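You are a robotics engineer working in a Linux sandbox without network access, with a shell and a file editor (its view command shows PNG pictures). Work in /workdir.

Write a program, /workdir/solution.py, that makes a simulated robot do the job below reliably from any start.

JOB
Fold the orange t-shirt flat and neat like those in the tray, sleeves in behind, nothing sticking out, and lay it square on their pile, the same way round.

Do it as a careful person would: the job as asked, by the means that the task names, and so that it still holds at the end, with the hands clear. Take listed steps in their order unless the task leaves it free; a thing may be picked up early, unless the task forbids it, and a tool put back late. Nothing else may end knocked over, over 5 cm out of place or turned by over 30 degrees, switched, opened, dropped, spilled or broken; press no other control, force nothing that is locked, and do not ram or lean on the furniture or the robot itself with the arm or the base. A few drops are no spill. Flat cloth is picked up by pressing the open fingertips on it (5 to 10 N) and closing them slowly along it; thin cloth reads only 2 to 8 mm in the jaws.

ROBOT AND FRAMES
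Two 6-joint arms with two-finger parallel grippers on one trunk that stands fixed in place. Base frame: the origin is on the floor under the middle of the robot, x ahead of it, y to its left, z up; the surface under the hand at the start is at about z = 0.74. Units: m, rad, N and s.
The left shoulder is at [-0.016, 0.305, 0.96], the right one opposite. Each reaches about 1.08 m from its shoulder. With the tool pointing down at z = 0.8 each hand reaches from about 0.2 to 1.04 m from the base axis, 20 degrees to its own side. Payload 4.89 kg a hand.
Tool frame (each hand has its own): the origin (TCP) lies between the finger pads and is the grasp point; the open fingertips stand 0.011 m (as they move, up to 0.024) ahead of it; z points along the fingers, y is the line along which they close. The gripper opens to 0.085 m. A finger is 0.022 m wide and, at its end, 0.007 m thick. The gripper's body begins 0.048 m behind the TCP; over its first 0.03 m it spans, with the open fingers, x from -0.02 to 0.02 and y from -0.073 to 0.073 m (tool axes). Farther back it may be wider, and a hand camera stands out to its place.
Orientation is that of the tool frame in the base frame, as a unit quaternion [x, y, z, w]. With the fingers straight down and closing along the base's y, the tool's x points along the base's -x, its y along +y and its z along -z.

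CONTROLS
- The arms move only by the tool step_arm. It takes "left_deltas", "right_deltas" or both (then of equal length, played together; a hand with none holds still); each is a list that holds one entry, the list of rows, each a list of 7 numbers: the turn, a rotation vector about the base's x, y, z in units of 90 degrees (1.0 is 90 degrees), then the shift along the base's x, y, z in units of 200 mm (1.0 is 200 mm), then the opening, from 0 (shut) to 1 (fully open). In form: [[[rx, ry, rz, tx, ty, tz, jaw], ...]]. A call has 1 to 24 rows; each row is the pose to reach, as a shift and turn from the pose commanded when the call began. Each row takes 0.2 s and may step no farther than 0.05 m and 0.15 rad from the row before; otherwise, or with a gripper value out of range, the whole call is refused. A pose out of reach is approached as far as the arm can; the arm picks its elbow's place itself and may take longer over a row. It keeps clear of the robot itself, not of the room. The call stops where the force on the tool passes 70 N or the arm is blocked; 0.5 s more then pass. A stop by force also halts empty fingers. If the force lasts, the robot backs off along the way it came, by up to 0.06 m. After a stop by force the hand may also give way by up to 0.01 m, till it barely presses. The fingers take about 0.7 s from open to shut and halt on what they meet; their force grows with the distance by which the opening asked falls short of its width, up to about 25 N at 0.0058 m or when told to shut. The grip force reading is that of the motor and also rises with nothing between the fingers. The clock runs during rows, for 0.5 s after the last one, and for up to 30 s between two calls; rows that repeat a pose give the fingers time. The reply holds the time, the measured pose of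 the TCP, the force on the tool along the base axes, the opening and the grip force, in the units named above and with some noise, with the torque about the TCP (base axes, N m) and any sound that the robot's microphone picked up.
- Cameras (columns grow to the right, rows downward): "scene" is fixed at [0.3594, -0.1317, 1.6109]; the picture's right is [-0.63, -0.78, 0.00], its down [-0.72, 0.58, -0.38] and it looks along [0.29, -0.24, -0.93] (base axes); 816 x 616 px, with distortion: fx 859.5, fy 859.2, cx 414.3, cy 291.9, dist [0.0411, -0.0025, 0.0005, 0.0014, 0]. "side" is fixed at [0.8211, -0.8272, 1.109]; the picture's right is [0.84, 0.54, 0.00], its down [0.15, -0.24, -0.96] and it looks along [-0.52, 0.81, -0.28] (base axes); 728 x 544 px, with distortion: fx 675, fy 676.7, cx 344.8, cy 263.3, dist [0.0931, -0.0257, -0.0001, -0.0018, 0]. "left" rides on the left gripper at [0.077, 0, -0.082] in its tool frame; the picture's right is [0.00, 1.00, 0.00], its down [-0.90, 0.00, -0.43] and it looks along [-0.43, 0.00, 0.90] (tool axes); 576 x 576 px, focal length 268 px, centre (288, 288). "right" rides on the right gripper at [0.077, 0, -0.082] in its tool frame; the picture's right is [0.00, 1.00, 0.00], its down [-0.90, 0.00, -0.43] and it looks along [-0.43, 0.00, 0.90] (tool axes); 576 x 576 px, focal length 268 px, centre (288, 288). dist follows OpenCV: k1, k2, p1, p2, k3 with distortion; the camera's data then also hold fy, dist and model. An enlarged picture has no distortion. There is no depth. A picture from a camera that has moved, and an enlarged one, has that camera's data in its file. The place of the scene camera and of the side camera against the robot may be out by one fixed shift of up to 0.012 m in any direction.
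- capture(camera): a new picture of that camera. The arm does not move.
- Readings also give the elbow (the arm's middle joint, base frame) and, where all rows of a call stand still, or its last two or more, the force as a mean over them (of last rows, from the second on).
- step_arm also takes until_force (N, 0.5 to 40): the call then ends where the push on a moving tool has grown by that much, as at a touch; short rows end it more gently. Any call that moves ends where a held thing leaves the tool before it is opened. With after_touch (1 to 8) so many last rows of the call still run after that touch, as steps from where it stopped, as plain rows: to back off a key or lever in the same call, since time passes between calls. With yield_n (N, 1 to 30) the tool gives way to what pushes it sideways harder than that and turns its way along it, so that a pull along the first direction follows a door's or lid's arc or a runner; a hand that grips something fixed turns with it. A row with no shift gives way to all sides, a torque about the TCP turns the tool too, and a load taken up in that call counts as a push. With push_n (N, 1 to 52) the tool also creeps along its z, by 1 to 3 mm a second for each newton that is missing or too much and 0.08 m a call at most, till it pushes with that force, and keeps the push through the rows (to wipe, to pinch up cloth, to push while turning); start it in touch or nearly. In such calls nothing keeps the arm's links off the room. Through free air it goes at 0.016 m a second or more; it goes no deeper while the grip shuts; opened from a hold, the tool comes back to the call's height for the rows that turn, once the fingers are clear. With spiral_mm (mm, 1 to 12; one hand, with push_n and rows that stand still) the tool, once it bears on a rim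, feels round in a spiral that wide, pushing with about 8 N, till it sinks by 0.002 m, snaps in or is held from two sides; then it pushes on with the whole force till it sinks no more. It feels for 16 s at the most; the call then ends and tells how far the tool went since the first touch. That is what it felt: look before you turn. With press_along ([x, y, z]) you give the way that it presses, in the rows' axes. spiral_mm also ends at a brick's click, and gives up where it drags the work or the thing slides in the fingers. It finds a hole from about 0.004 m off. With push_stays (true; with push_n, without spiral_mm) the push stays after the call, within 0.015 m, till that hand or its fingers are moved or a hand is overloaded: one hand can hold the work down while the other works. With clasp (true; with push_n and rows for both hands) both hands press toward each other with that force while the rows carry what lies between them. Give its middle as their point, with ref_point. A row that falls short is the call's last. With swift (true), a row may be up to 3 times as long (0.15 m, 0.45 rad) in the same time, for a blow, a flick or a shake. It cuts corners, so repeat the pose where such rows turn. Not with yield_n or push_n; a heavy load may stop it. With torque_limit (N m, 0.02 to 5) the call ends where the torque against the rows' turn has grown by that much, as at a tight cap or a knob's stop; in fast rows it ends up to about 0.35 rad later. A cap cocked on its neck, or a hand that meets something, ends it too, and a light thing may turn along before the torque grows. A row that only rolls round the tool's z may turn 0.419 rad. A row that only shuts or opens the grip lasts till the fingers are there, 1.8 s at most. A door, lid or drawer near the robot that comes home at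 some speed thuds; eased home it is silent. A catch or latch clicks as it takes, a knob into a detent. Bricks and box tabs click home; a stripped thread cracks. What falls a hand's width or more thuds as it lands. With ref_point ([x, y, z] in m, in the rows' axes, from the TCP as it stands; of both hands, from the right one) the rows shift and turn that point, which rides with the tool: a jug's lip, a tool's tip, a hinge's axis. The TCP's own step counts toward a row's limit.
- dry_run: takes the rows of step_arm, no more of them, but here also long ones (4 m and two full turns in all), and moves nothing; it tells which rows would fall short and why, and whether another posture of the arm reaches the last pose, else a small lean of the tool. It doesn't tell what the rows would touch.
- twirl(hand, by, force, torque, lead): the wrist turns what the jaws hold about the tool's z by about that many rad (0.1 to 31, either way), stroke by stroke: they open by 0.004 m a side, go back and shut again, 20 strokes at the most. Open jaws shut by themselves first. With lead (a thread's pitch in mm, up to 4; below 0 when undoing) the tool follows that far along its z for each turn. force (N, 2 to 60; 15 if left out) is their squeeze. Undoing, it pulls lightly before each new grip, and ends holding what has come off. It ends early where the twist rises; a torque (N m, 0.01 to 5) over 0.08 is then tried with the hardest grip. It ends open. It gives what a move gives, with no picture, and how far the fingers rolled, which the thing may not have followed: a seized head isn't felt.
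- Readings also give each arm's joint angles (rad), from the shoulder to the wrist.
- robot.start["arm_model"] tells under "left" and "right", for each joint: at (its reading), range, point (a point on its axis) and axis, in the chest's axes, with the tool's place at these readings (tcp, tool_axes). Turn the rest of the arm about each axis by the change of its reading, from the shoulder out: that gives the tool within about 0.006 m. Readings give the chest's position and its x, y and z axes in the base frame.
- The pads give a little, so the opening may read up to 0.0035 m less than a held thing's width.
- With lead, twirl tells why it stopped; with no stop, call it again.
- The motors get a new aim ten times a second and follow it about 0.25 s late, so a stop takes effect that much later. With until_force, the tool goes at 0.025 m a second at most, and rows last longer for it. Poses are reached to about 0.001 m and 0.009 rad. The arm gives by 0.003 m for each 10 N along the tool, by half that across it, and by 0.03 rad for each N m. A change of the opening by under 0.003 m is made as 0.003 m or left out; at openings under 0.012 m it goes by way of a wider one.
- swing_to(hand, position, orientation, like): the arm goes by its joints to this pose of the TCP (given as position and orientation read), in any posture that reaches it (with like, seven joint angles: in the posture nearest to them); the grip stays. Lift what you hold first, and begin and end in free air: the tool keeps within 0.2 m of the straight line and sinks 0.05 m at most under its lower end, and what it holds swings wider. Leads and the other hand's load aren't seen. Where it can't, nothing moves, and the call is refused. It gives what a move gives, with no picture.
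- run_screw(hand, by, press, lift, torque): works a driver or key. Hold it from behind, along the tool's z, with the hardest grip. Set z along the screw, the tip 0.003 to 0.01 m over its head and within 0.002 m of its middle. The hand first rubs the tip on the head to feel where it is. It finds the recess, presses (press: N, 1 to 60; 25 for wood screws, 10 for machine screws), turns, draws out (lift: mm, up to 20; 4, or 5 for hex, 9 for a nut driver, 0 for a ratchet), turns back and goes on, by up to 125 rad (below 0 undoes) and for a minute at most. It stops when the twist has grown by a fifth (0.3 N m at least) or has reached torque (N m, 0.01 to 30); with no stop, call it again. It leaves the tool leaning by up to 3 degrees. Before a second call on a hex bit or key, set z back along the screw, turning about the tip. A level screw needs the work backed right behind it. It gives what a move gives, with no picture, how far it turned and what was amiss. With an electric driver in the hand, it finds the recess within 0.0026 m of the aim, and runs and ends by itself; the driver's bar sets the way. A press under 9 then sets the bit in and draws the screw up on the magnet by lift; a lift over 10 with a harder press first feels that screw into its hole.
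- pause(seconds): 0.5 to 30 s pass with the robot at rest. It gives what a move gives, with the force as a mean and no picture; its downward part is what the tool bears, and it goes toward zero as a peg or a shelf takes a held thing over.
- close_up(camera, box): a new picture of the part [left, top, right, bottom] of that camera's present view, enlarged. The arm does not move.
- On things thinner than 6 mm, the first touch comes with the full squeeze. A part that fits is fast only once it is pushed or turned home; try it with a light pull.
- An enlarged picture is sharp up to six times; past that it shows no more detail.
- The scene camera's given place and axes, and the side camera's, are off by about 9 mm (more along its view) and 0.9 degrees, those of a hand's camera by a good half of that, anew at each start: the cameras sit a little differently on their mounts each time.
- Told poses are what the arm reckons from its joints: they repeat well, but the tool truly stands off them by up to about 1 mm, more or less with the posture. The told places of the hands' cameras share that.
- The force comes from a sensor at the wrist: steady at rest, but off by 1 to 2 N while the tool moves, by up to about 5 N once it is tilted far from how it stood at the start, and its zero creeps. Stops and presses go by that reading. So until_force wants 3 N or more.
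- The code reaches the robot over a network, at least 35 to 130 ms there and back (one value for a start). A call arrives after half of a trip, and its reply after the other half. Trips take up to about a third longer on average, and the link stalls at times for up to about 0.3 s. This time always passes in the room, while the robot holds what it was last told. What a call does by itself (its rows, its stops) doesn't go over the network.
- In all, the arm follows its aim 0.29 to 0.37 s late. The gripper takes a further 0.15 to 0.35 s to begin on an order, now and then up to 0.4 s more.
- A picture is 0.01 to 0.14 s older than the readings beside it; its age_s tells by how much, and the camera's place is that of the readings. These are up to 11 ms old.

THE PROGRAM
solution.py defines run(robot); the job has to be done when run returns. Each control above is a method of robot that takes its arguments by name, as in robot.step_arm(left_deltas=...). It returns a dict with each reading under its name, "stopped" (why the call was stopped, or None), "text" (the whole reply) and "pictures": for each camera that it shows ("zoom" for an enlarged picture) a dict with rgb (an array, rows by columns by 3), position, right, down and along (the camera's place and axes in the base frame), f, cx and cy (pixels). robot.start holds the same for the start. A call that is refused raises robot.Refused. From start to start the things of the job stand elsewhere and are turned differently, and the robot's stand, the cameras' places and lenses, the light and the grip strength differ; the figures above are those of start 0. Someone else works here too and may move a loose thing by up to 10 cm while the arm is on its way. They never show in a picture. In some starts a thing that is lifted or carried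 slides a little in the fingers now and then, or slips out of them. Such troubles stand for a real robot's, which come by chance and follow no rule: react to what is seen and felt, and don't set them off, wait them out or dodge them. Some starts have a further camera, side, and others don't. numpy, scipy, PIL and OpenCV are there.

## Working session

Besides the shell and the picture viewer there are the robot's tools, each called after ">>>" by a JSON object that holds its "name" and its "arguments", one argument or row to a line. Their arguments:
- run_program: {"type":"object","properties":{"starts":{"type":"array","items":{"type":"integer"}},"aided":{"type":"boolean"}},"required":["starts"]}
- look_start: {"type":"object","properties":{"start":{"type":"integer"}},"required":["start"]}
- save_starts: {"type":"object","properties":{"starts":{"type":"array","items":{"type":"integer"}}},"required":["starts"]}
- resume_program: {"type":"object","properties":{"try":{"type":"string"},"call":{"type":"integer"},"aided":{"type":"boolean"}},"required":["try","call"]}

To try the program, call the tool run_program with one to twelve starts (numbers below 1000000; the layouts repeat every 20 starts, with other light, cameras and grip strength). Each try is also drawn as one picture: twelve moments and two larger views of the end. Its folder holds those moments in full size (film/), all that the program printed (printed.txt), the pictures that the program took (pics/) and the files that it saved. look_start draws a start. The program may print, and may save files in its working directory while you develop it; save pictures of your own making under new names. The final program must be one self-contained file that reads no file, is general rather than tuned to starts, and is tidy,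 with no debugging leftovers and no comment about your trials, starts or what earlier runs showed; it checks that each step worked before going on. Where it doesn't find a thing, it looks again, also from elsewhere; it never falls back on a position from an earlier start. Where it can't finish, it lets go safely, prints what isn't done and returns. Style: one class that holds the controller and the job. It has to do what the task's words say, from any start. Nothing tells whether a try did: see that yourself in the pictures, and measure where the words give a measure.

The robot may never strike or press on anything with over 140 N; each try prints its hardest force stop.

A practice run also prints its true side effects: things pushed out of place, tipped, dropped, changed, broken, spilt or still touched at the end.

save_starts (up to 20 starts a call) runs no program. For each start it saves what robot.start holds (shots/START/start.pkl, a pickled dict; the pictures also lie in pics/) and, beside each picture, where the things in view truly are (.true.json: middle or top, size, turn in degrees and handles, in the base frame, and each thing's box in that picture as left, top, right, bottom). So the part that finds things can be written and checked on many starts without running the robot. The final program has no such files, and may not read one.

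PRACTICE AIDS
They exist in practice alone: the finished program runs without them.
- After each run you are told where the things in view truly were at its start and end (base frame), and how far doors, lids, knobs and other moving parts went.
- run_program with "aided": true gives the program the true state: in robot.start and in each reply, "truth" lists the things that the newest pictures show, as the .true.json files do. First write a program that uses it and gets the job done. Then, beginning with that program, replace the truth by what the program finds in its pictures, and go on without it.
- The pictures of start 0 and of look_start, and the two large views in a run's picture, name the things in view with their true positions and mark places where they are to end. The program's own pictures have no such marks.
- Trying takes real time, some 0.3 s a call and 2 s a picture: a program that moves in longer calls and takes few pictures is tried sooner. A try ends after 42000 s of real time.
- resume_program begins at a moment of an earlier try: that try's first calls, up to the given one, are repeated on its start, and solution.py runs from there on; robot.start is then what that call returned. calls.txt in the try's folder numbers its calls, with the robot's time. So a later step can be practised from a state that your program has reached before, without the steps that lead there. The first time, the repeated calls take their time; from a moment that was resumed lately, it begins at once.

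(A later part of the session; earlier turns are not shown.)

```bash
cd /workdir; cat src/c_vision.py
```

```text
    # ------------------------------------------------------------------ seeing

    def photo(self, hand, xy, height=0.55, yaw=0.0):
        """A picture in which the point xy lies in the middle of what the fingers leave free."""
        spot = dict(xy=np.asarray(xy), h=height, yaw=yaw, jaw=1.0, lean=np.zeros(2))
        for _ in range(12):
            position, turn = self.tool_pose(hand, spot)
            eye, ray = position + turn.apply([0.077, 0, -0.082]), turn.apply([-0.12, 0, 1])
            spot["xy"] = spot["xy"] + 0.35 * (xy - (eye + ray * (self.table - eye[2]) / ray[2])[:2])
        away = spot["xy"] - self.shoulder[hand][:2]
        spot["xy"] = spot["xy"] + heading(bearing(away)) * max(0.0, TOO_NEAR - length_of(away))
        self.move({hand: [dict(h=max(self.at[hand]["h"], 0.14)), dict(spot, speed=0.7), dict(rows=1)]})
        return self.snap(hand)

    def snap(self, hand):
        return dict(self.robot.capture(camera=hand)["pictures"][hand], hand=hand)

    @staticmethod
    def camera(picture, mount):
        axes = np.column_stack([picture["right"], picture["down"], picture["along"]])
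        return picture["position"] + axes @ mount[3:], axes @ Rotation.from_rotvec(mount[:3]).as_matrix()

    def flatten(self, picture, h=0.003):
        """A picture warped onto the map at height h: what is seen, brightness, and two colour ratios."""
        eye, axes = self.camera(picture, self.mount * (picture["hand"] == "right"))
        lens = [[picture["f"], 0, picture["cx"] - 0.5], [0, picture["f"], picture["cy"] - 0.5], [0, 0, 1]]
        warp = lens @ axes.T @ [[0, -CELL, FAR - eye[0]], [-CELL, 0, LEFT - eye[1]], [0, 0, self.table + h - eye[2]]]
        free = np.zeros(picture["rgb"].shape[:2], np.float32)
        free[2:320, 2:-2] = free[320:470, 205:-205] = 1
        layers = np.dstack([cv2.GaussianBlur(picture["rgb"].astype(np.float32), (0, 0), 0.6), free])
        flat = cv2.warpPerspective(layers, warp, MAP_SIZE, flags=cv2.INTER_LINEAR | cv2.WARP_INVERSE_MAP)
        red, green, blue = np.moveaxis(np.log(flat[..., :3] + 4), -1, 0)
        seen, tint = flat[..., 3] > 0.99, np.zeros(2) if self.tint is None else self.tint
        return dict(seen=seen, light=green, warm=(red - green - tint[0]) * seen, yellow=(green - blue - tint[1]) * seen)

    def learn_tint(self, picture):
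        """Take the commonest colour under the camera for the table's."""
        self.tint = None
        view = self.flatten(picture)
        near = view["seen"] & drawn(self.middle + 0.25 * heading(np.arange(0, 6.2, 0.5)))
        colours = np.column_stack([view["warm"][near], view["yellow"][near]])
        tint = np.median(colours, axis=0)
        for radius in (0.15, 0.08, 0.05):
            tint = np.median(colours[length_of(colours - tint) < radius], axis=0)
        self.tint = tint

    @staticmethod
    def orange(view):
        """Cloth, told strictly from the wood of the tray."""
        return view["warm"] + 0.5 * view["yellow"] > 0.62

    def survey(self):
        """Map the table's edge, the tray, and the room that the things on the table leave."""
        bare, wood, cloth = (np.zeros(MAP_SIZE[::-1], bool) for _ in range(3))
        for shift in ((0, 0), (0, -0.35), (0.05, 0.3), (0.15, 0)):
            picture = self.photo("right", self.middle + shift)
            if self.tint is None:
                self.learn_tint(picture)
            view = self.flatten(picture)
            plain = view["seen"] & (abs(view["warm"]) < 0.055) & (abs(view["yellow"]) < 0.09)
            bare |= morphed(morphed(plain, cv2.MORPH_CLOSE, 0.002), cv2.MORPH_OPEN, 0.008)
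            wood |= morphed((view["warm"] > 0.1) & (view["yellow"] > 0.17) & ~self.orange(view), cv2.MORPH_OPEN, 0.006)
            cloth |= self.orange(view)
        if self.top is None:
            patch = points_of(largest(morphed(bare, cv2.MORPH_OPEN, 0.02)))
            self.top = drawn(cv2.boxPoints(cv2.minAreaRect(patch.astype(np.float32))))
        top = self.top
        self.tray = hull(largest(morphed(wood & top & ~bare, cv2.MORPH_CLOSE, 0.02)))
        if area(self.tray) < 0.04:
            raise RuntimeError("the tray was not found")
        self.tray = morphed(self.tray, cv2.MORPH_DILATE, 0.008)
        things = morphed(top & ~bare & ~largest(morphed(cloth & top & ~self.tray, cv2.MORPH_DILATE, 0.008)), cv2.MORPH_OPEN, 0.025)
        self.edge, self.room = depth_in(top), depth_in(~(things | self.tray))
        return largest(cloth & top & ~self.tray)

    def cloth_in(self, view):
        """The shirt's outline in a view."""
        usable = view["seen"] & (self.edge > 0) & ~self.tray
        return largest(morphed(usable & (view["warm"] > 0.27) & (view["yellow"] > 0.15), cv2.MORPH_CLOSE, 0.003))

    def look(self, xy, height=0.55):
        """Look at the shirt, moving on until all of it is in the picture."""
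        for tried in range(4):
            view = self.flatten(self.photo("right", xy, height))
            view["cloth"] = cloth = self.cloth_in(view)
            if area(cloth) < 0.008:
                cloth = self.survey()
                if area(cloth) < 0.008:
                    raise RuntimeError("the shirt is not on the table")
            elif not np.any(morphed(cloth, cv2.MORPH_DILATE, 0.006) & ~view["seen"]):
                break
            points = points_of(cloth)
            xy, height = (points.min(0) + points.max(0)) / 2, min(0.62, height + 0.04)
        view["points"] = points_of(view["cloth"])
        return view

    @staticmethod
    def print_in(view, cloth):
        """The white print on a patch of cloth."""
        return morphed(morphed(cloth, cv2.MORPH_ERODE, 0.005) & (view["warm"] < 0.3) & (view["yellow"] < 0.25), cv2.MORPH_OPEN, 0.002)

    def pile_in(self, view):
        return largest(morphed(self.orange(view) & morphed(self.tray, cv2.MORPH_DILATE, 0.03), cv2.MORPH_OPEN, 0.004))

    def calibrate(self):
        """Sight the pile's emblem from many poses, to find the camera's true mount and the pile's height."""
        centre = points_of(self.tray).mean(0)
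        pan = self.reach("right", centre, 0)[0]
        sightings = []
        for height, yaw, shift in ((0.45, 0, (0, 0)), (0.45, 1.5, (0.1, 0.1)), (0.2, 2.6, (0, 0)), (0.2, 0.5, (0, 0)),
                                   (0.2, -1.5, (0, 0)), (0.4, -2.6, (0.08, 0)), (0.35, -1.2, (0.15, 0)), (0.35, 0.3, (0, 0.18)),
                                   (0.35, 0, (0.05, -0.15))):
            picture = self.photo("right", centre + shift, height, pan + yaw)
            view = self.flatten(picture, self.pile_top)
            emblem = largest(self.print_in(view, morphed(self.pile_in(view), cv2.MORPH_CLOSE, 0.02)))
            if area(emblem) > 0.002 and not np.any(morphed(emblem, cv2.MORPH_DILATE, 0.01) & ~view["seen"]):
                eye, axes = self.camera(picture, self.mount)
                ray = (np.append(points_of(emblem).mean(0), self.table + self.pile_top) - eye) @ axes
                sightings.append((picture, ray[:2] / ray[2]))
        if len(sightings) < 6:
            raise RuntimeError("the pile was not seen well enough")

        def misses(guess):
            cameras = [self.camera(picture, guess[:6]) for picture, _ in sightings]
            rays = np.array([(guess[6:] - eye) @ axes for eye, axes in cameras])
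            errors = rays[:, :2] / rays[:, 2:] - [ray for _, ray in sightings]
            return np.append(errors / 0.0015, guess[:6] / np.repeat([0.008, 0.005], 3))

        fit = least_squares(misses, [*self.mount, *centre, self.table + self.pile_top], loss="soft_l1", x_scale=0.01)
        if np.median(abs(fit.fun[:-6])) > 2:
            raise RuntimeError("the pile moved while it was sighted")
        self.mount, self.pile_top = fit.x[:6], fit.x[8] - self.table
        return fit

    def find_pile(self):
        """The pile as a frame at its middle that points to the collar, and its length and width."""
        centre = points_of(self.tray).mean(0)
        for _ in range(2):
            view = self.flatten(self.photo("right", centre + (0.03, 0), 0.42), self.pile_top)
            pile = hull(self.pile_in(view))
            if area(pile) < 0.03:
                raise RuntimeError("the pile was not found")
            centre = points_of(pile).mean(0)
        white = self.print_in(view, morphed(self.pile_in(view), cv2.MORPH_CLOSE, 0.02))
        emblem = largest(white)
        lettering = white & ~emblem
        if area(lettering) < 0.0003:
            raise RuntimeError("the print on the pile was not seen")
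        return self.box(self.pile_in(view), bearing(points_of(emblem).mean(0) - np.median(points_of(lettering), axis=0)))

    @staticmethod
    def box(mask, toward):
        """The box whose sides best follow a patch's outline: a frame at its middle, about along toward, and its two sizes."""
        outline = points_of(mask & ~morphed(mask, cv2.MORPH_ERODE, CELL))
        centre, size, angle = cv2.minAreaRect(outline.astype(np.float32))
        quarters = int(np.round(wrap(toward - np.radians(angle)) / (np.pi / 2)))
        guess = [*centre, toward + wrap(np.radians(angle) - toward, np.pi / 2), *(size[::-1] if quarters % 2 else size)]
        fit = least_squares(lambda box: np.max(abs(within(box, outline)) - box[3:] / 2, axis=1), guess, loss="soft_l1", f_scale=0.002)
        return fit.x[:3], fit.x[3:] + CELL

    def fit_shirt(self, view):
        """The frame (at the hem's middle, pointing to the collar) in which the pattern best covers the cloth."""
        pattern = np.array([0.4, -0.4, 0.0])
        body = drawn(placed(pattern, mirrored(BODY)))
        sweep = drawn(*(placed(pattern, np.multiply(SLEEVE_SWEEP, (1, side))) for side in (1, -1)))
        worth = cv2.GaussianBlur(np.where(body, 1.0, np.where(sweep, 0.4, -1.0)).astype(np.float32), (0, 0), 3)
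        points = view["points"][::23]

        def loss(frame):
            return -np.mean(sampled(worth, placed(pattern, within(frame, points))))

        def centred(angle):
            return np.append(points.mean(0) - 0.53 * LENGTH * heading(angle), angle)

        seeds = sorted(map(centred, np.radians(np.arange(0, 360, 10))), key=loss)[:8]
        fits = [minimize(loss, seed, method="Nelder-Mead", options=dict(
            initial_simplex=seed + np.vstack([np.zeros(3), np.diag([0.03, 0.03, 0.1])]), xatol=1e-3, fatol=1e-4)) for seed in seeds]
        return min(fits, key=lambda fit: fit.fun).x

    @staticmethod
    def true_up(frame, points):
        """A frame moved onto the straight sides and the hem of a flat shirt."""
        for _ in range(2):
            local = within(frame, points)
            bands = [local[abs(local[:, 0] - u) < 0.004] for u in np.arange(0.05, 0.23, 0.02)]
            middles = np.array([(band[:, 0].mean(), (band[:, 1].min() + band[:, 1].max()) / 2) for band in bands if len(band)])
            hem = [local[abs(local[:, 1] - v) < 0.004, 0].min(initial=0.1) for v in np.arange(-0.12, 0.13, 0.03)]
            if len(middles) < 5:
                break
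            slope, offset = np.polyfit(*middles.T, 1)
            frame = np.append(placed(frame, (np.median(hem), offset)), frame[2] + slope)
        return frame

    def tip(self, points, score, inset=0.022):
        """The pinchable point that scores highest: where to pinch it, and the way that it points."""
        score = score - 5 * np.maximum(0, 0.012 - sampled(self.edge, points)) - 5 * np.maximum(0, 0.03 - sampled(self.room, points))
        end = points[np.argmax(score)]
        way = bearing(end - points[length_of(points - end) < 0.045].mean(0))
        return end - inset * heading(way), way
```

```bash
cd /workdir; cat src/d_spread.py; cat src/e_fold.py
```

```text
    # ------------------------------------------------------------------ spreading

    def plan_lay(self, half_span, footprint, drags, travel):
        """Where the hands end a lay and the way that they drag.

        footprint holds the cloth's points as (ahead of the hands' middle, to its left); drags are the ways to try.
        """
        ends = np.stack(np.meshgrid(np.arange(0.2, 1.1, 0.015), np.arange(-0.8, 0.2, 0.015)), -1).reshape(-1, 2)
        best = (np.inf,)
        for drag in drags:
            cloth = ends[:, None] + placed(np.array([0, 0, drag]), footprint)
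            crowding = 3 * np.maximum(0, 0.03 - sampled(self.room, cloth)) + np.maximum(0, 0.02 - sampled(self.edge, cloth))
            cost = crowding.max(1) + 3 * crowding.mean(1)
            across = heading(wrap(drag, np.pi) + np.pi / 2) * half_span
            for hand in HANDS:
                end = ends - INWARD[hand] * across
                for xy, h in ((end, 0.02), (end - travel * heading(drag), travel)):
                    cost += 20 * np.maximum(0, self.strain(hand, xy, h))
                cost += 5 * np.maximum(0, 0.06 - sampled(self.room, end))
            cost += 5 * np.maximum(0, self.strain("right", cloth, 0.0)).max(1)
            cost += 0.1 * length_of(cloth.mean(1) - self.shoulder["left"][:2]) + 0.01 * abs(wrap(drag, np.pi))
            for i in np.argsort(cost)[:60:6]:
                if cost[i] < best[0]:
                    gap = min(self.clearance({hand: dict(xy=middle - INWARD[hand] * across, h=h, lean=np.zeros(2), yaw=wrap(drag, np.pi))
                                              for hand in HANDS})
                              for middle, h in ((ends[i], 0.02), (ends[i] - travel * heading(drag), travel - 0.03)))
                    best = min(best, (cost[i] + 20 * max(0.0, 0.03 - gap), ends[i], drag), key=lambda plan: plan[0])
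        return best

    def lane(self):
        """The left and right end of a free stretch of table that both arms reach."""
        middles = np.stack(np.meshgrid(np.arange(0.3, 0.9, 0.02), np.arange(-0.6, 0.1, 0.02)), -1).reshape(-1, 2)
        ground = middles[:, None] + np.array(list(itertools.product((-0.1, 0.1), np.linspace(-0.3, 0.3, 7))))
        cost = np.maximum(0, 0.02 - np.minimum(sampled(self.edge, ground), sampled(self.room, ground))).mean(1)
        cost += np.maximum(0, self.strain("right", ground, 0.0)).mean(1) + 0.02 * length_of(middles - self.shoulder["left"][:2])
        middle = middles[cost.argmin()]
        return middle + (0, 0.3), middle - (0, 0.3)

    def two_grips(self, first, second):
        """The better way to share two grips (xy, closing, outward) between the hands, with its cost."""
        choices = []
        for pair in ((first, second), (second, first)):
            spots = {hand: self.grip(hand, xy, closing, wrap(-INWARD[hand] * np.pi / 2 - outward))
                     for hand, (xy, closing, outward) in zip(HANDS, pair)}
            gap = min(self.clearance({hand: dict(spot, h=h) for hand, spot in spots.items()}) for h in (0.0, 0.14))
            cost = 20 * max(0.0, 0.03 - gap) + 2 * max(0.0, pair[1][0][1] - pair[0][0][1])
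            for hand, spot in spots.items():
                cost += max(0.0, self.reach(hand, spot["xy"], 0.0)[1]) + 20 * max(0.0, self.strain(hand, spot["xy"], 0.0))
                cost += 20 * max(0.0, 0.01 - sampled(self.edge, spot["xy"])) + 20 * max(0.0, 0.04 - sampled(self.room, spot["xy"]))
            choices.append((cost, spots, {hand: grip[2] for hand, grip in zip(HANDS, pair)}))
        return min(choices, key=lambda choice: choice[0])

    def lay(self, outward, plan, drop, span=None, speed=0.3):
        """Hang the shirt from both hands, pull it taut, and draw it down onto the table.

        outward gives the way that each held part pointed when it was pinched.  Returns the two places let go.
        """
        _, end, drag = plan
        line, travel = wrap(drag, np.pi) + np.pi / 2, 1.12 * drop
        half = (span or length_of(self.at["left"]["xy"] - self.at["right"]["xy"])) / 2
        start = end - travel * heading(drag)

        def both(middle, **rest):
            return {hand: dict(rest, xy=middle - INWARD[hand] * half * heading(line)) for hand in HANDS}

        lift = {}
        for hand, spot in both(start, h=drop + 0.03, lean=(0, 0)).items():
            turn = wrap(line + (np.pi if hand == "right" else 0) - outward[hand])
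            pan = self.reach(hand, spot["xy"], 0)[0]
            lift[hand] = [dict(h=0.15, speed=0.35), dict(spot, yaw=np.clip(self.at[hand]["yaw"] + turn, pan - TWIST, pan + TWIST), speed=0.45)]
        self.move(lift)
        self.check_hold(HANDS)
        half = 0.31 if span is None else span / 2 + 0.02
        self.move({hand: [dict(spot, speed=0.08)] for hand, spot in both(start).items()}, until_force=3)
        self.check_hold(HANDS)
        half = length_of(self.at["left"]["xy"] - self.at["right"]["xy"]) / 2 - 0.003
        self.hanging(2 * half)
        low, last = both(end - 0.04 * heading(drag), h=0.035, speed=speed), both(end, speed=0.2)
        heights = {hand: 0.012 + 0.03 * max(0.0, self.reach(hand, last[hand]["xy"], 0.0)[1]) for hand in HANDS}
        self.move({hand: [low[hand], dict(last[hand], h=heights[hand])] + off for hand, off in self.release(heights).items()})
        self.park()
        return [last[hand]["xy"] for hand in HANDS]

    def hanging(self, span):
        pass

    def by_tips(self, view):
        """Hang the shirt from a tip and let the other hand take the tip that trails, until it is held by two far ones."""
        points, ends = view["points"], self.lane()
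        reachable = -5 * np.maximum(0, self.strain("right", points, 0.0))
        xy, way = self.tip(points, length_of(points - points.mean(0)) + reachable)
        holder, taker = "right", "left"
        self.pinch({holder: self.grip(holder, xy, way + np.pi / 2, wrap(-np.pi / 2 - way))})
        for turn in range(4):
            sense = -INWARD[holder]
            start = ends[0] if holder == "right" else ends[1] + (0, 0.15)
            while self.strain(holder, start, 0.6) > -0.05 and holder == "left":
                start = start + (0, 0.02)
            end = start + (0, sense * 0.55)
            pan = self.reach(holder, end, 0)[0]
            yaw = np.clip(self.at[holder]["yaw"] + wrap(sense * np.pi / 2 - way), pan - 2.4, pan + 2.4)
            self.move({holder: [dict(h=0.15, speed=0.4), dict(xy=start, h=0.6, yaw=yaw, speed=0.55), dict(rows=2),
                                dict(xy=end, h=0.1, speed=0.36)]})
            self.check_hold([holder])
            view = self.flatten(self.photo(taker, start + (0.03, sense * 0.12), 0.36, self.reach(taker, start, 0)[0]))
            points = points_of(self.cloth_in(view))
            if len(points) < 200:
                raise RuntimeError("the trailing tip was not seen")
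            xy, way = self.tip(points, length_of(points - end))
            if self.strain(taker, xy, 0.0) > -0.02:
                raise RuntimeError("the trailing tip is out of reach")
            self.pinch({taker: self.grip(taker, xy, way + np.pi / 2, wrap(-sense * np.pi / 2 - way))})
            if turn and length_of(xy - end) > 0.36 or turn == 3:
                break
            self.move(self.release({holder: 0.1}))
            if holder == "left":
                self.park()
            else:
                self.move({"right": [dict(xy=ends[1] - (0, 0.15), h=0.35, jaw=1, speed=0.7)]})
            holder, taker = taker, holder
        footprint = [(0, -0.27), (0, 0.27), (-0.15, -0.24), (-0.15, 0.24), (-0.3, -0.1), (-0.3, 0.1)]
        plan = self.plan_lay(0.27, footprint, np.pi + np.radians(np.arange(-30, 31, 10)), 0.36)
        return self.lay({taker: way, holder: sense * np.pi / 2}, plan, 0.34)

    def by_corner(self, view, held):
        """Hold the shirt by the corner that trailed and by one of the two ends that it was laid by."""
        points = view["points"]
        line = np.append(np.mean(held, axis=0), bearing(held[0] - held[1]))
        corner, way = self.tip(points, abs(within(line, points)[:, 1]))
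        choices = []
        for end in held:
            xy, outward = self.tip(points, points @ heading(bearing(end - points.mean(0))) - 0.3 * length_of(points - end))
            cost, spots, ways = self.two_grips((corner, way + np.pi / 2, way), (xy, outward + np.pi / 2, outward))
            choices.append((cost + 3 * length_of(xy - corner) + 10 * max(0.0, 0.16 - length_of(xy - corner)), cost, spots, ways))
        _, cost, spots, ways = min(choices, key=lambda choice: choice[0])
        if cost > 1.0:
            raise RuntimeError("the corners are out of reach")
        self.pinch(spots)
        footprint = list(itertools.product(np.linspace(0, -0.45, 4), (-0.2, 0, 0.2)))
        drags = np.radians([*range(-30, 31, 10), *range(150, 211, 10)])
        return self.lay(ways, self.plan_lay(0.2, footprint, drags, 0.52), 0.48)

    def edge_grips(self, view, frame, edge):
        """The two grips at the hem's corners or at the shoulders."""
        local, grips = within(frame, view["points"]), []
        for side in (1, -1):
            outward = frame[2] + side * np.pi / 2
            if edge == "hem":
                score = side * local[:, 1] - local[:, 0] - 0.3 * length_of(local - (0, side * HALF_WIDTH))
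                xy, way = self.tip(view["points"], score, 0.028)
                grips.append((xy, way + np.pi / 2, outward))
            else:
                strip = local[abs(local[:, 1] - side * 0.15) < 0.012]
                grips.append((placed(frame, (strip[:, 0].max(initial=0.3) - 0.018, side * 0.15)), outward, outward))
        return grips

    def by_edge(self, view, frame, face_up, edges):
        """Lay an open shirt out anew by its hem or its shoulders, face down if that can be done."""
        outline = np.vstack([mirrored(BODY + SLEEVE[1:3]), mirrored([(u, HALF_WIDTH) for u in (0.07, 0.14, 0.21)])])
        choices = []
        for rank, edge in enumerate(edges):
            cost, spots, ways = self.two_grips(*self.edge_grips(view, frame, edge))
            if cost > 1.0:
                continue
            held_at, sense = (0.02, -1) if edge == "hem" else (0.415, 1)
            footprint = np.column_stack([sense * (outline[:, 0] - held_at), outline[:, 1]])
            drop = -footprint[:, 0].min()
            line = bearing(spots["left"]["xy"] - spots["right"]["xy"])
            leading = frame[2] + (np.pi if edge == "hem" else 0)
            same_face = 0.0 if np.sin(line - leading) > 0 else np.pi
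            for flip in (False, True):
                drags = same_face + np.pi * flip + np.radians(np.arange(-40, 41, 10))
                plan = self.plan_lay(0.155, footprint, drags, 1.12 * drop)
                choices.append((cost + 0.6 * rank + 2 * plan[0] + 1.0 * (face_up != flip), edge, spots, ways, plan, drop))
        if not choices:
            return None
        _, edge, spots, ways, plan, drop = min(choices, key=lambda choice: choice[0])
        self.pinch(spots)
        span = length_of(spots["left"]["xy"] - spots["right"]["xy"])
        return edge, self.lay(ways, plan, drop, span - 0.01 if span > 0.27 else None, 0.24)

    def judge(self, view):
        """The frame of the shirt, how much of its body is spread, its smaller sleeve's share, and whether it is face up."""
        frame = self.fit_shirt(view)
        body = drawn(placed(frame, mirrored(BODY)))
        spread = area(body & view["cloth"]) / area(body)
        beside = within(frame, points_of(view["cloth"] & ~morphed(body, cv2.MORPH_DILATE, 0.008)))
        sleeves = min(np.sum(side * beside[:, 1] > 0.15) for side in (1, -1)) * CELL ** 2 / cv2.contourArea(np.float32(SLEEVE))
        return frame, spread, sleeves, area(self.print_in(view, view["cloth"])) > 0.0005

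    def spread(self):
        """Work on the shirt until it lies flat and face down; returns the last look and the shirt's frame."""
        last, held = None, None
        for _ in range(9):
            view = self.look(points_of(self.survey()).mean(0))
            frame, spread, sleeves, face_up = self.judge(view)
            if self.ready(view, frame, spread, sleeves, face_up, last):
                return view, self.true_up(frame, view["points"])
            done = None
            if spread > 0.7:
                done = self.by_edge(view, frame, face_up, ("shoulders", "hem") if spread > 0.88 and last != "shoulders" else ("hem", "shoulders"))
            if done:
                last, held = done
            elif last in ("tips", "corner"):
                last, held = "corner" if last == "tips" else "second corner", self.by_corner(view, held)
            else:
                last, held = "tips", self.by_tips(view)
        raise RuntimeError("the shirt could not be spread")

    def ready(self, view, frame, spread, sleeves, face_up, last):
        return spread > 0.93 and sleeves > 0.4 and not face_up

    # ------------------------------------------------------------------ folding (variants)

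    def carry_over(self, xy, target, mode, via=None, land=0.012):
        way, distance = bearing(target - xy), length_of(target - xy)
        kind, pre, lean, jaw = mode
        pan = self.reach("right", xy, 0)[0]
        slide = np.zeros(2)
        if kind == "B":
            spot = dict(self.grip("right", xy, 0), yaw=pan + np.clip(wrap(way - pan), -TWIST, TWIST))
        elif kind == "A":
            spot, slide = self.grip("right", xy, way), 0.0425 * jaw * heading(way)
        else:
            spot = self.grip("right", xy, kind)
        spot.update(jaw=jaw, lean=-pre * heading(way))
        self.pinch({"right": spot}, slide)
        xy, target = xy + slide, target - slide
        path = [dict(h=0.015, speed=0.1), dict(xy=via, h=0.02, speed=0.2)] if via is not None else []
        xy = xy if via is None else via
        distance = length_of(target - xy)
        low = land + (0.014 * lean if kind == "A" else 0.008 * lean)
        for share, rise in ((0.15, 0.25), (0.5, 0.38), (0.85, 0.22), (1, 0)):
            path.append(dict(xy=xy + share * (target - xy), h=max(low, rise * distance + 0.008), speed=0.24,
                             lean=(share * (lean + pre) - pre) * heading(way)))
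        ahead = heading(way)
        path += [dict(xy=target + 0.002 * ahead, jaw=0.42, rows=3, speed=0.2), dict(xy=target + 0.004 * ahead, rows=2, speed=0.2),
                 dict(xy=target + 0.05 * ahead, h=low + 0.05, speed=0.15), dict(h=0.14, speed=0.4)]
        self.move({"right": path})

    def fold(self, view, frame, size):
        half = size[1] / 2 + 0.002
        V = self.variant
        for k, side in enumerate((1, -1)):
            local = within(frame, view["points"])
            edge = abs(np.median([(side * local[abs(local[:, 0] - u) < 0.004, 1]).max(initial=0) for u in (0.03, 0.06, 0.1)]))
            end, way = self.tip(view["points"], side * local[:, 1] + 0.35 * local[:, 0] - 5 * (local[:, 0] < 0.2), 0.02)
            cuff = np.array([CUFF[0] - 0.012, side * (CUFF[1] - 0.018)])
            off = length_of(within(frame, end) - cuff)
            self.log("cuff", side, np.round(within(frame, end), 3), "edge %.3f" % edge)
            self.carry_over(end, placed(frame, (cuff[0], 2 * side * half - cuff[1])), ("B", 0.0, 0.6, 0.55),
                            via=placed(frame, cuff) if off > 0.04 else None)
            self.show(placed(frame, (0.24, 0)), "cuff")
            mode = V["hem"][k]
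            if mode[0] == "A":
                point = (0.018, side * (edge - 0.03 + 0.0425 * mode[3]))
            elif mode[0] == "B":
                point = (0.028, side * (edge - 0.012))
            else:
                point = (0.018, side * (edge - 0.018))
                mode = (frame[2] + side * np.pi / 4,) + mode[1:]
            self.carry_over(placed(frame, point), placed(frame, (point[0], 2 * side * half - point[1])), mode)
            view = self.show(placed(frame, (0.24, 0)), "hem")
        local = within(frame, view["points"])
        top = local[:, 0].max()
        neck = local[abs(local[:, 1]) < 0.012, 0].max()
        self.log("strip top %.3f neck %.3f" % (top, neck))
        mode = V["half"]
        if mode == "two":
            mode = ("B", 0.4, 0.7, 0.45)
            if self.half_two(frame, local, top):
                mode = None
        if mode:
            u = neck - (0.013 if mode[0] == "B" else 0.036 - 0.0425 * mode[3])
            self.carry_over(placed(frame, (u, 0)), placed(frame, (top - u - 0.005, 0)), mode, land=0.018)
        return self.show(placed(frame, (0.12, 0)), "half")

    def half_two(self, frame, local, top):
        left = 1 if np.cos(frame[2]) > 0 else -1
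        way = frame[2] + np.pi
        spots, targets = {}, {}
        for hand, side in zip(HANDS, (left, -left)):
            u = local[abs(local[:, 1] - side * 0.08) < 0.01, 0].max() - 0.014
            xy, targets[hand] = placed(frame, (u, side * 0.08)), placed(frame, (top - u - 0.005, side * 0.08))
            pan = self.reach(hand, xy, 0)[0]
            spots[hand] = dict(self.grip(hand, xy, way + np.pi / 2), jaw=0.45)
            if max(self.strain(hand, xy, 0), self.strain(hand, targets[hand], 0)) > -0.01:
                return False
        ends = {hand: dict(spot, xy=targets[hand], h=0.02, lean=0.4 * heading(way)) for hand, spot in spots.items()}
        gap = min(self.clearance(spots), self.clearance(ends))
        self.log("two-handed half fold, gap %.3f" % gap)
        if gap < 0.005:
            return False
        self.pinch(spots)
        paths, ahead = {}, heading(way)
        for hand, spot in spots.items():
            xy, target = spot["xy"], targets[hand]
            paths[hand] = [dict(xy=xy + share * (target - xy), h=max(0.024, rise * 0.44 + 0.008), speed=0.24, lean=0.4 * share * ahead)
                           for share, rise in ((0.15, 0.25), (0.5, 0.38), (0.85, 0.22), (1, 0))]
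            paths[hand] += [dict(xy=target + 0.002 * ahead, jaw=0.42, rows=3, speed=0.2), dict(xy=target + 0.004 * ahead, rows=2, speed=0.2),
                            dict(xy=target + 0.02 * ahead, h=0.07, speed=0.15), dict(h=0.14, speed=0.4)]
        self.move(paths)
        self.park()
        return True

    def stack(self, view, toward_collar):
        pile, size = self.find_pile()
        frame, packet = self.box(view["cloth"], toward_collar)
        self.log("packet", np.round(frame, 3), np.round(packet, 3), "pile", np.round(pile, 3), np.round(size, 3))
        kind, unpinch, at_fold = self.variant["stack"]
        if at_fold:
            frame, pile = frame + (0, 0, np.pi), pile + (0, 0, np.pi)
        local = within(frame, view["points"])
        front = local[abs(local[:, 1]) < 0.012, 0].max()
        turn = wrap(pile[2] - frame[2])
        jaw = 0.55
        u = front - (0.032 if kind == "A" else 0.02)
        xy = placed(frame, (u, 0))
        spot = self.grip("right", xy, frame[2] + (0 if kind == "A" else np.pi / 2), turn)
        slide = -0.0425 * jaw * heading(frame[2]) * (kind == "A")
        spot.update(h=0.006, jaw=jaw)
        self.pinch({"right": spot}, slide)
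        u -= length_of(slide)
        drop = u + packet[0] / 2
        top = self.pile_top
        self.move({"right": [dict(xy=placed(frame, (u - 0.3 * drop, 0)), h=0.6 * drop, speed=0.2),
                             dict(xy=placed(frame, (u - 0.8 * drop, 0)), h=drop + top + 0.04, speed=0.2),
                             dict(xy=placed(pile, (u - drop - 0.025, 0)), yaw=spot["yaw"] + turn, speed=0.24), dict(rows=3, speed=0.24)]})
        self.check_hold(["right"])
        self.snap("right"); self.extra()
        target = placed(pile, (u, 0))
        self.move({"right": [dict(xy=placed(pile, (u - drop - 0.015, 0)), h=drop + top + 0.015, speed=0.2),
                             dict(xy=placed(pile, (u - 0.03, 0)), h=top + 0.04, speed=0.16), dict(xy=target, h=top + 0.016, speed=0.1)]})
        self.snap("right"); self.extra()
        back = length_of(slide) * heading(pile[2])
        if unpinch:
            position, rot = self.sent["right"]
            rows = [(position + np.append(back * s + 0.0012 * (i % 2) * heading(pile[2] + 1.57), 0), rot, jaw * s)
                    for i, s in enumerate([0] * 5 + [0.2, 0.4, 0.6, 0.8, 1, 1, 1])]
            self.play({"right": rows}, push_n=3)
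            self.move({"right": [dict(h=top + 0.12, speed=0.15)]})
        else:
            self.move({"right": [dict(xy=target + back + 0.002, jaw=jaw, rows=4, speed=0.2), dict(h=top + 0.02, rows=2, speed=0.2), dict(h=top + 0.12, speed=0.15)]})

    def run(self):
        self.park()
        self.survey()
        spot = points_of((self.edge > 0.08) & (self.room > 0.06))
        shirt = points_of(self.survey()).mean(0)
        self.feel_table(spot[np.argmin(abs(length_of(spot - shirt) - 0.24) + np.maximum(0, self.strain("right", spot, 0) + 0.1) + 0.1 * spot[:, 0])])
        self.calibrate()
        pile, size = self.find_pile()
        for _ in range(4):
            try:
                view, frame = self.spread()
                break
            except RuntimeError as trouble:
                self.log("TROUBLE", trouble)
                self.let_go()
        else:
            return
        view = self.fold(view, frame, size)
        self.stack(view, frame[2] + np.pi)
        self.final(pile)

    def let_go(self):
        holding = [hand for hand in HANDS if self.at[hand]["jaw"] < 0.1]
        if holding:
            self.move({hand: [dict(h=min(self.at[hand]["h"], 0.12), speed=0.3)] for hand in holding})
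            self.move(self.release({hand: self.at[hand]["h"] for hand in holding}))
        self.park()
```

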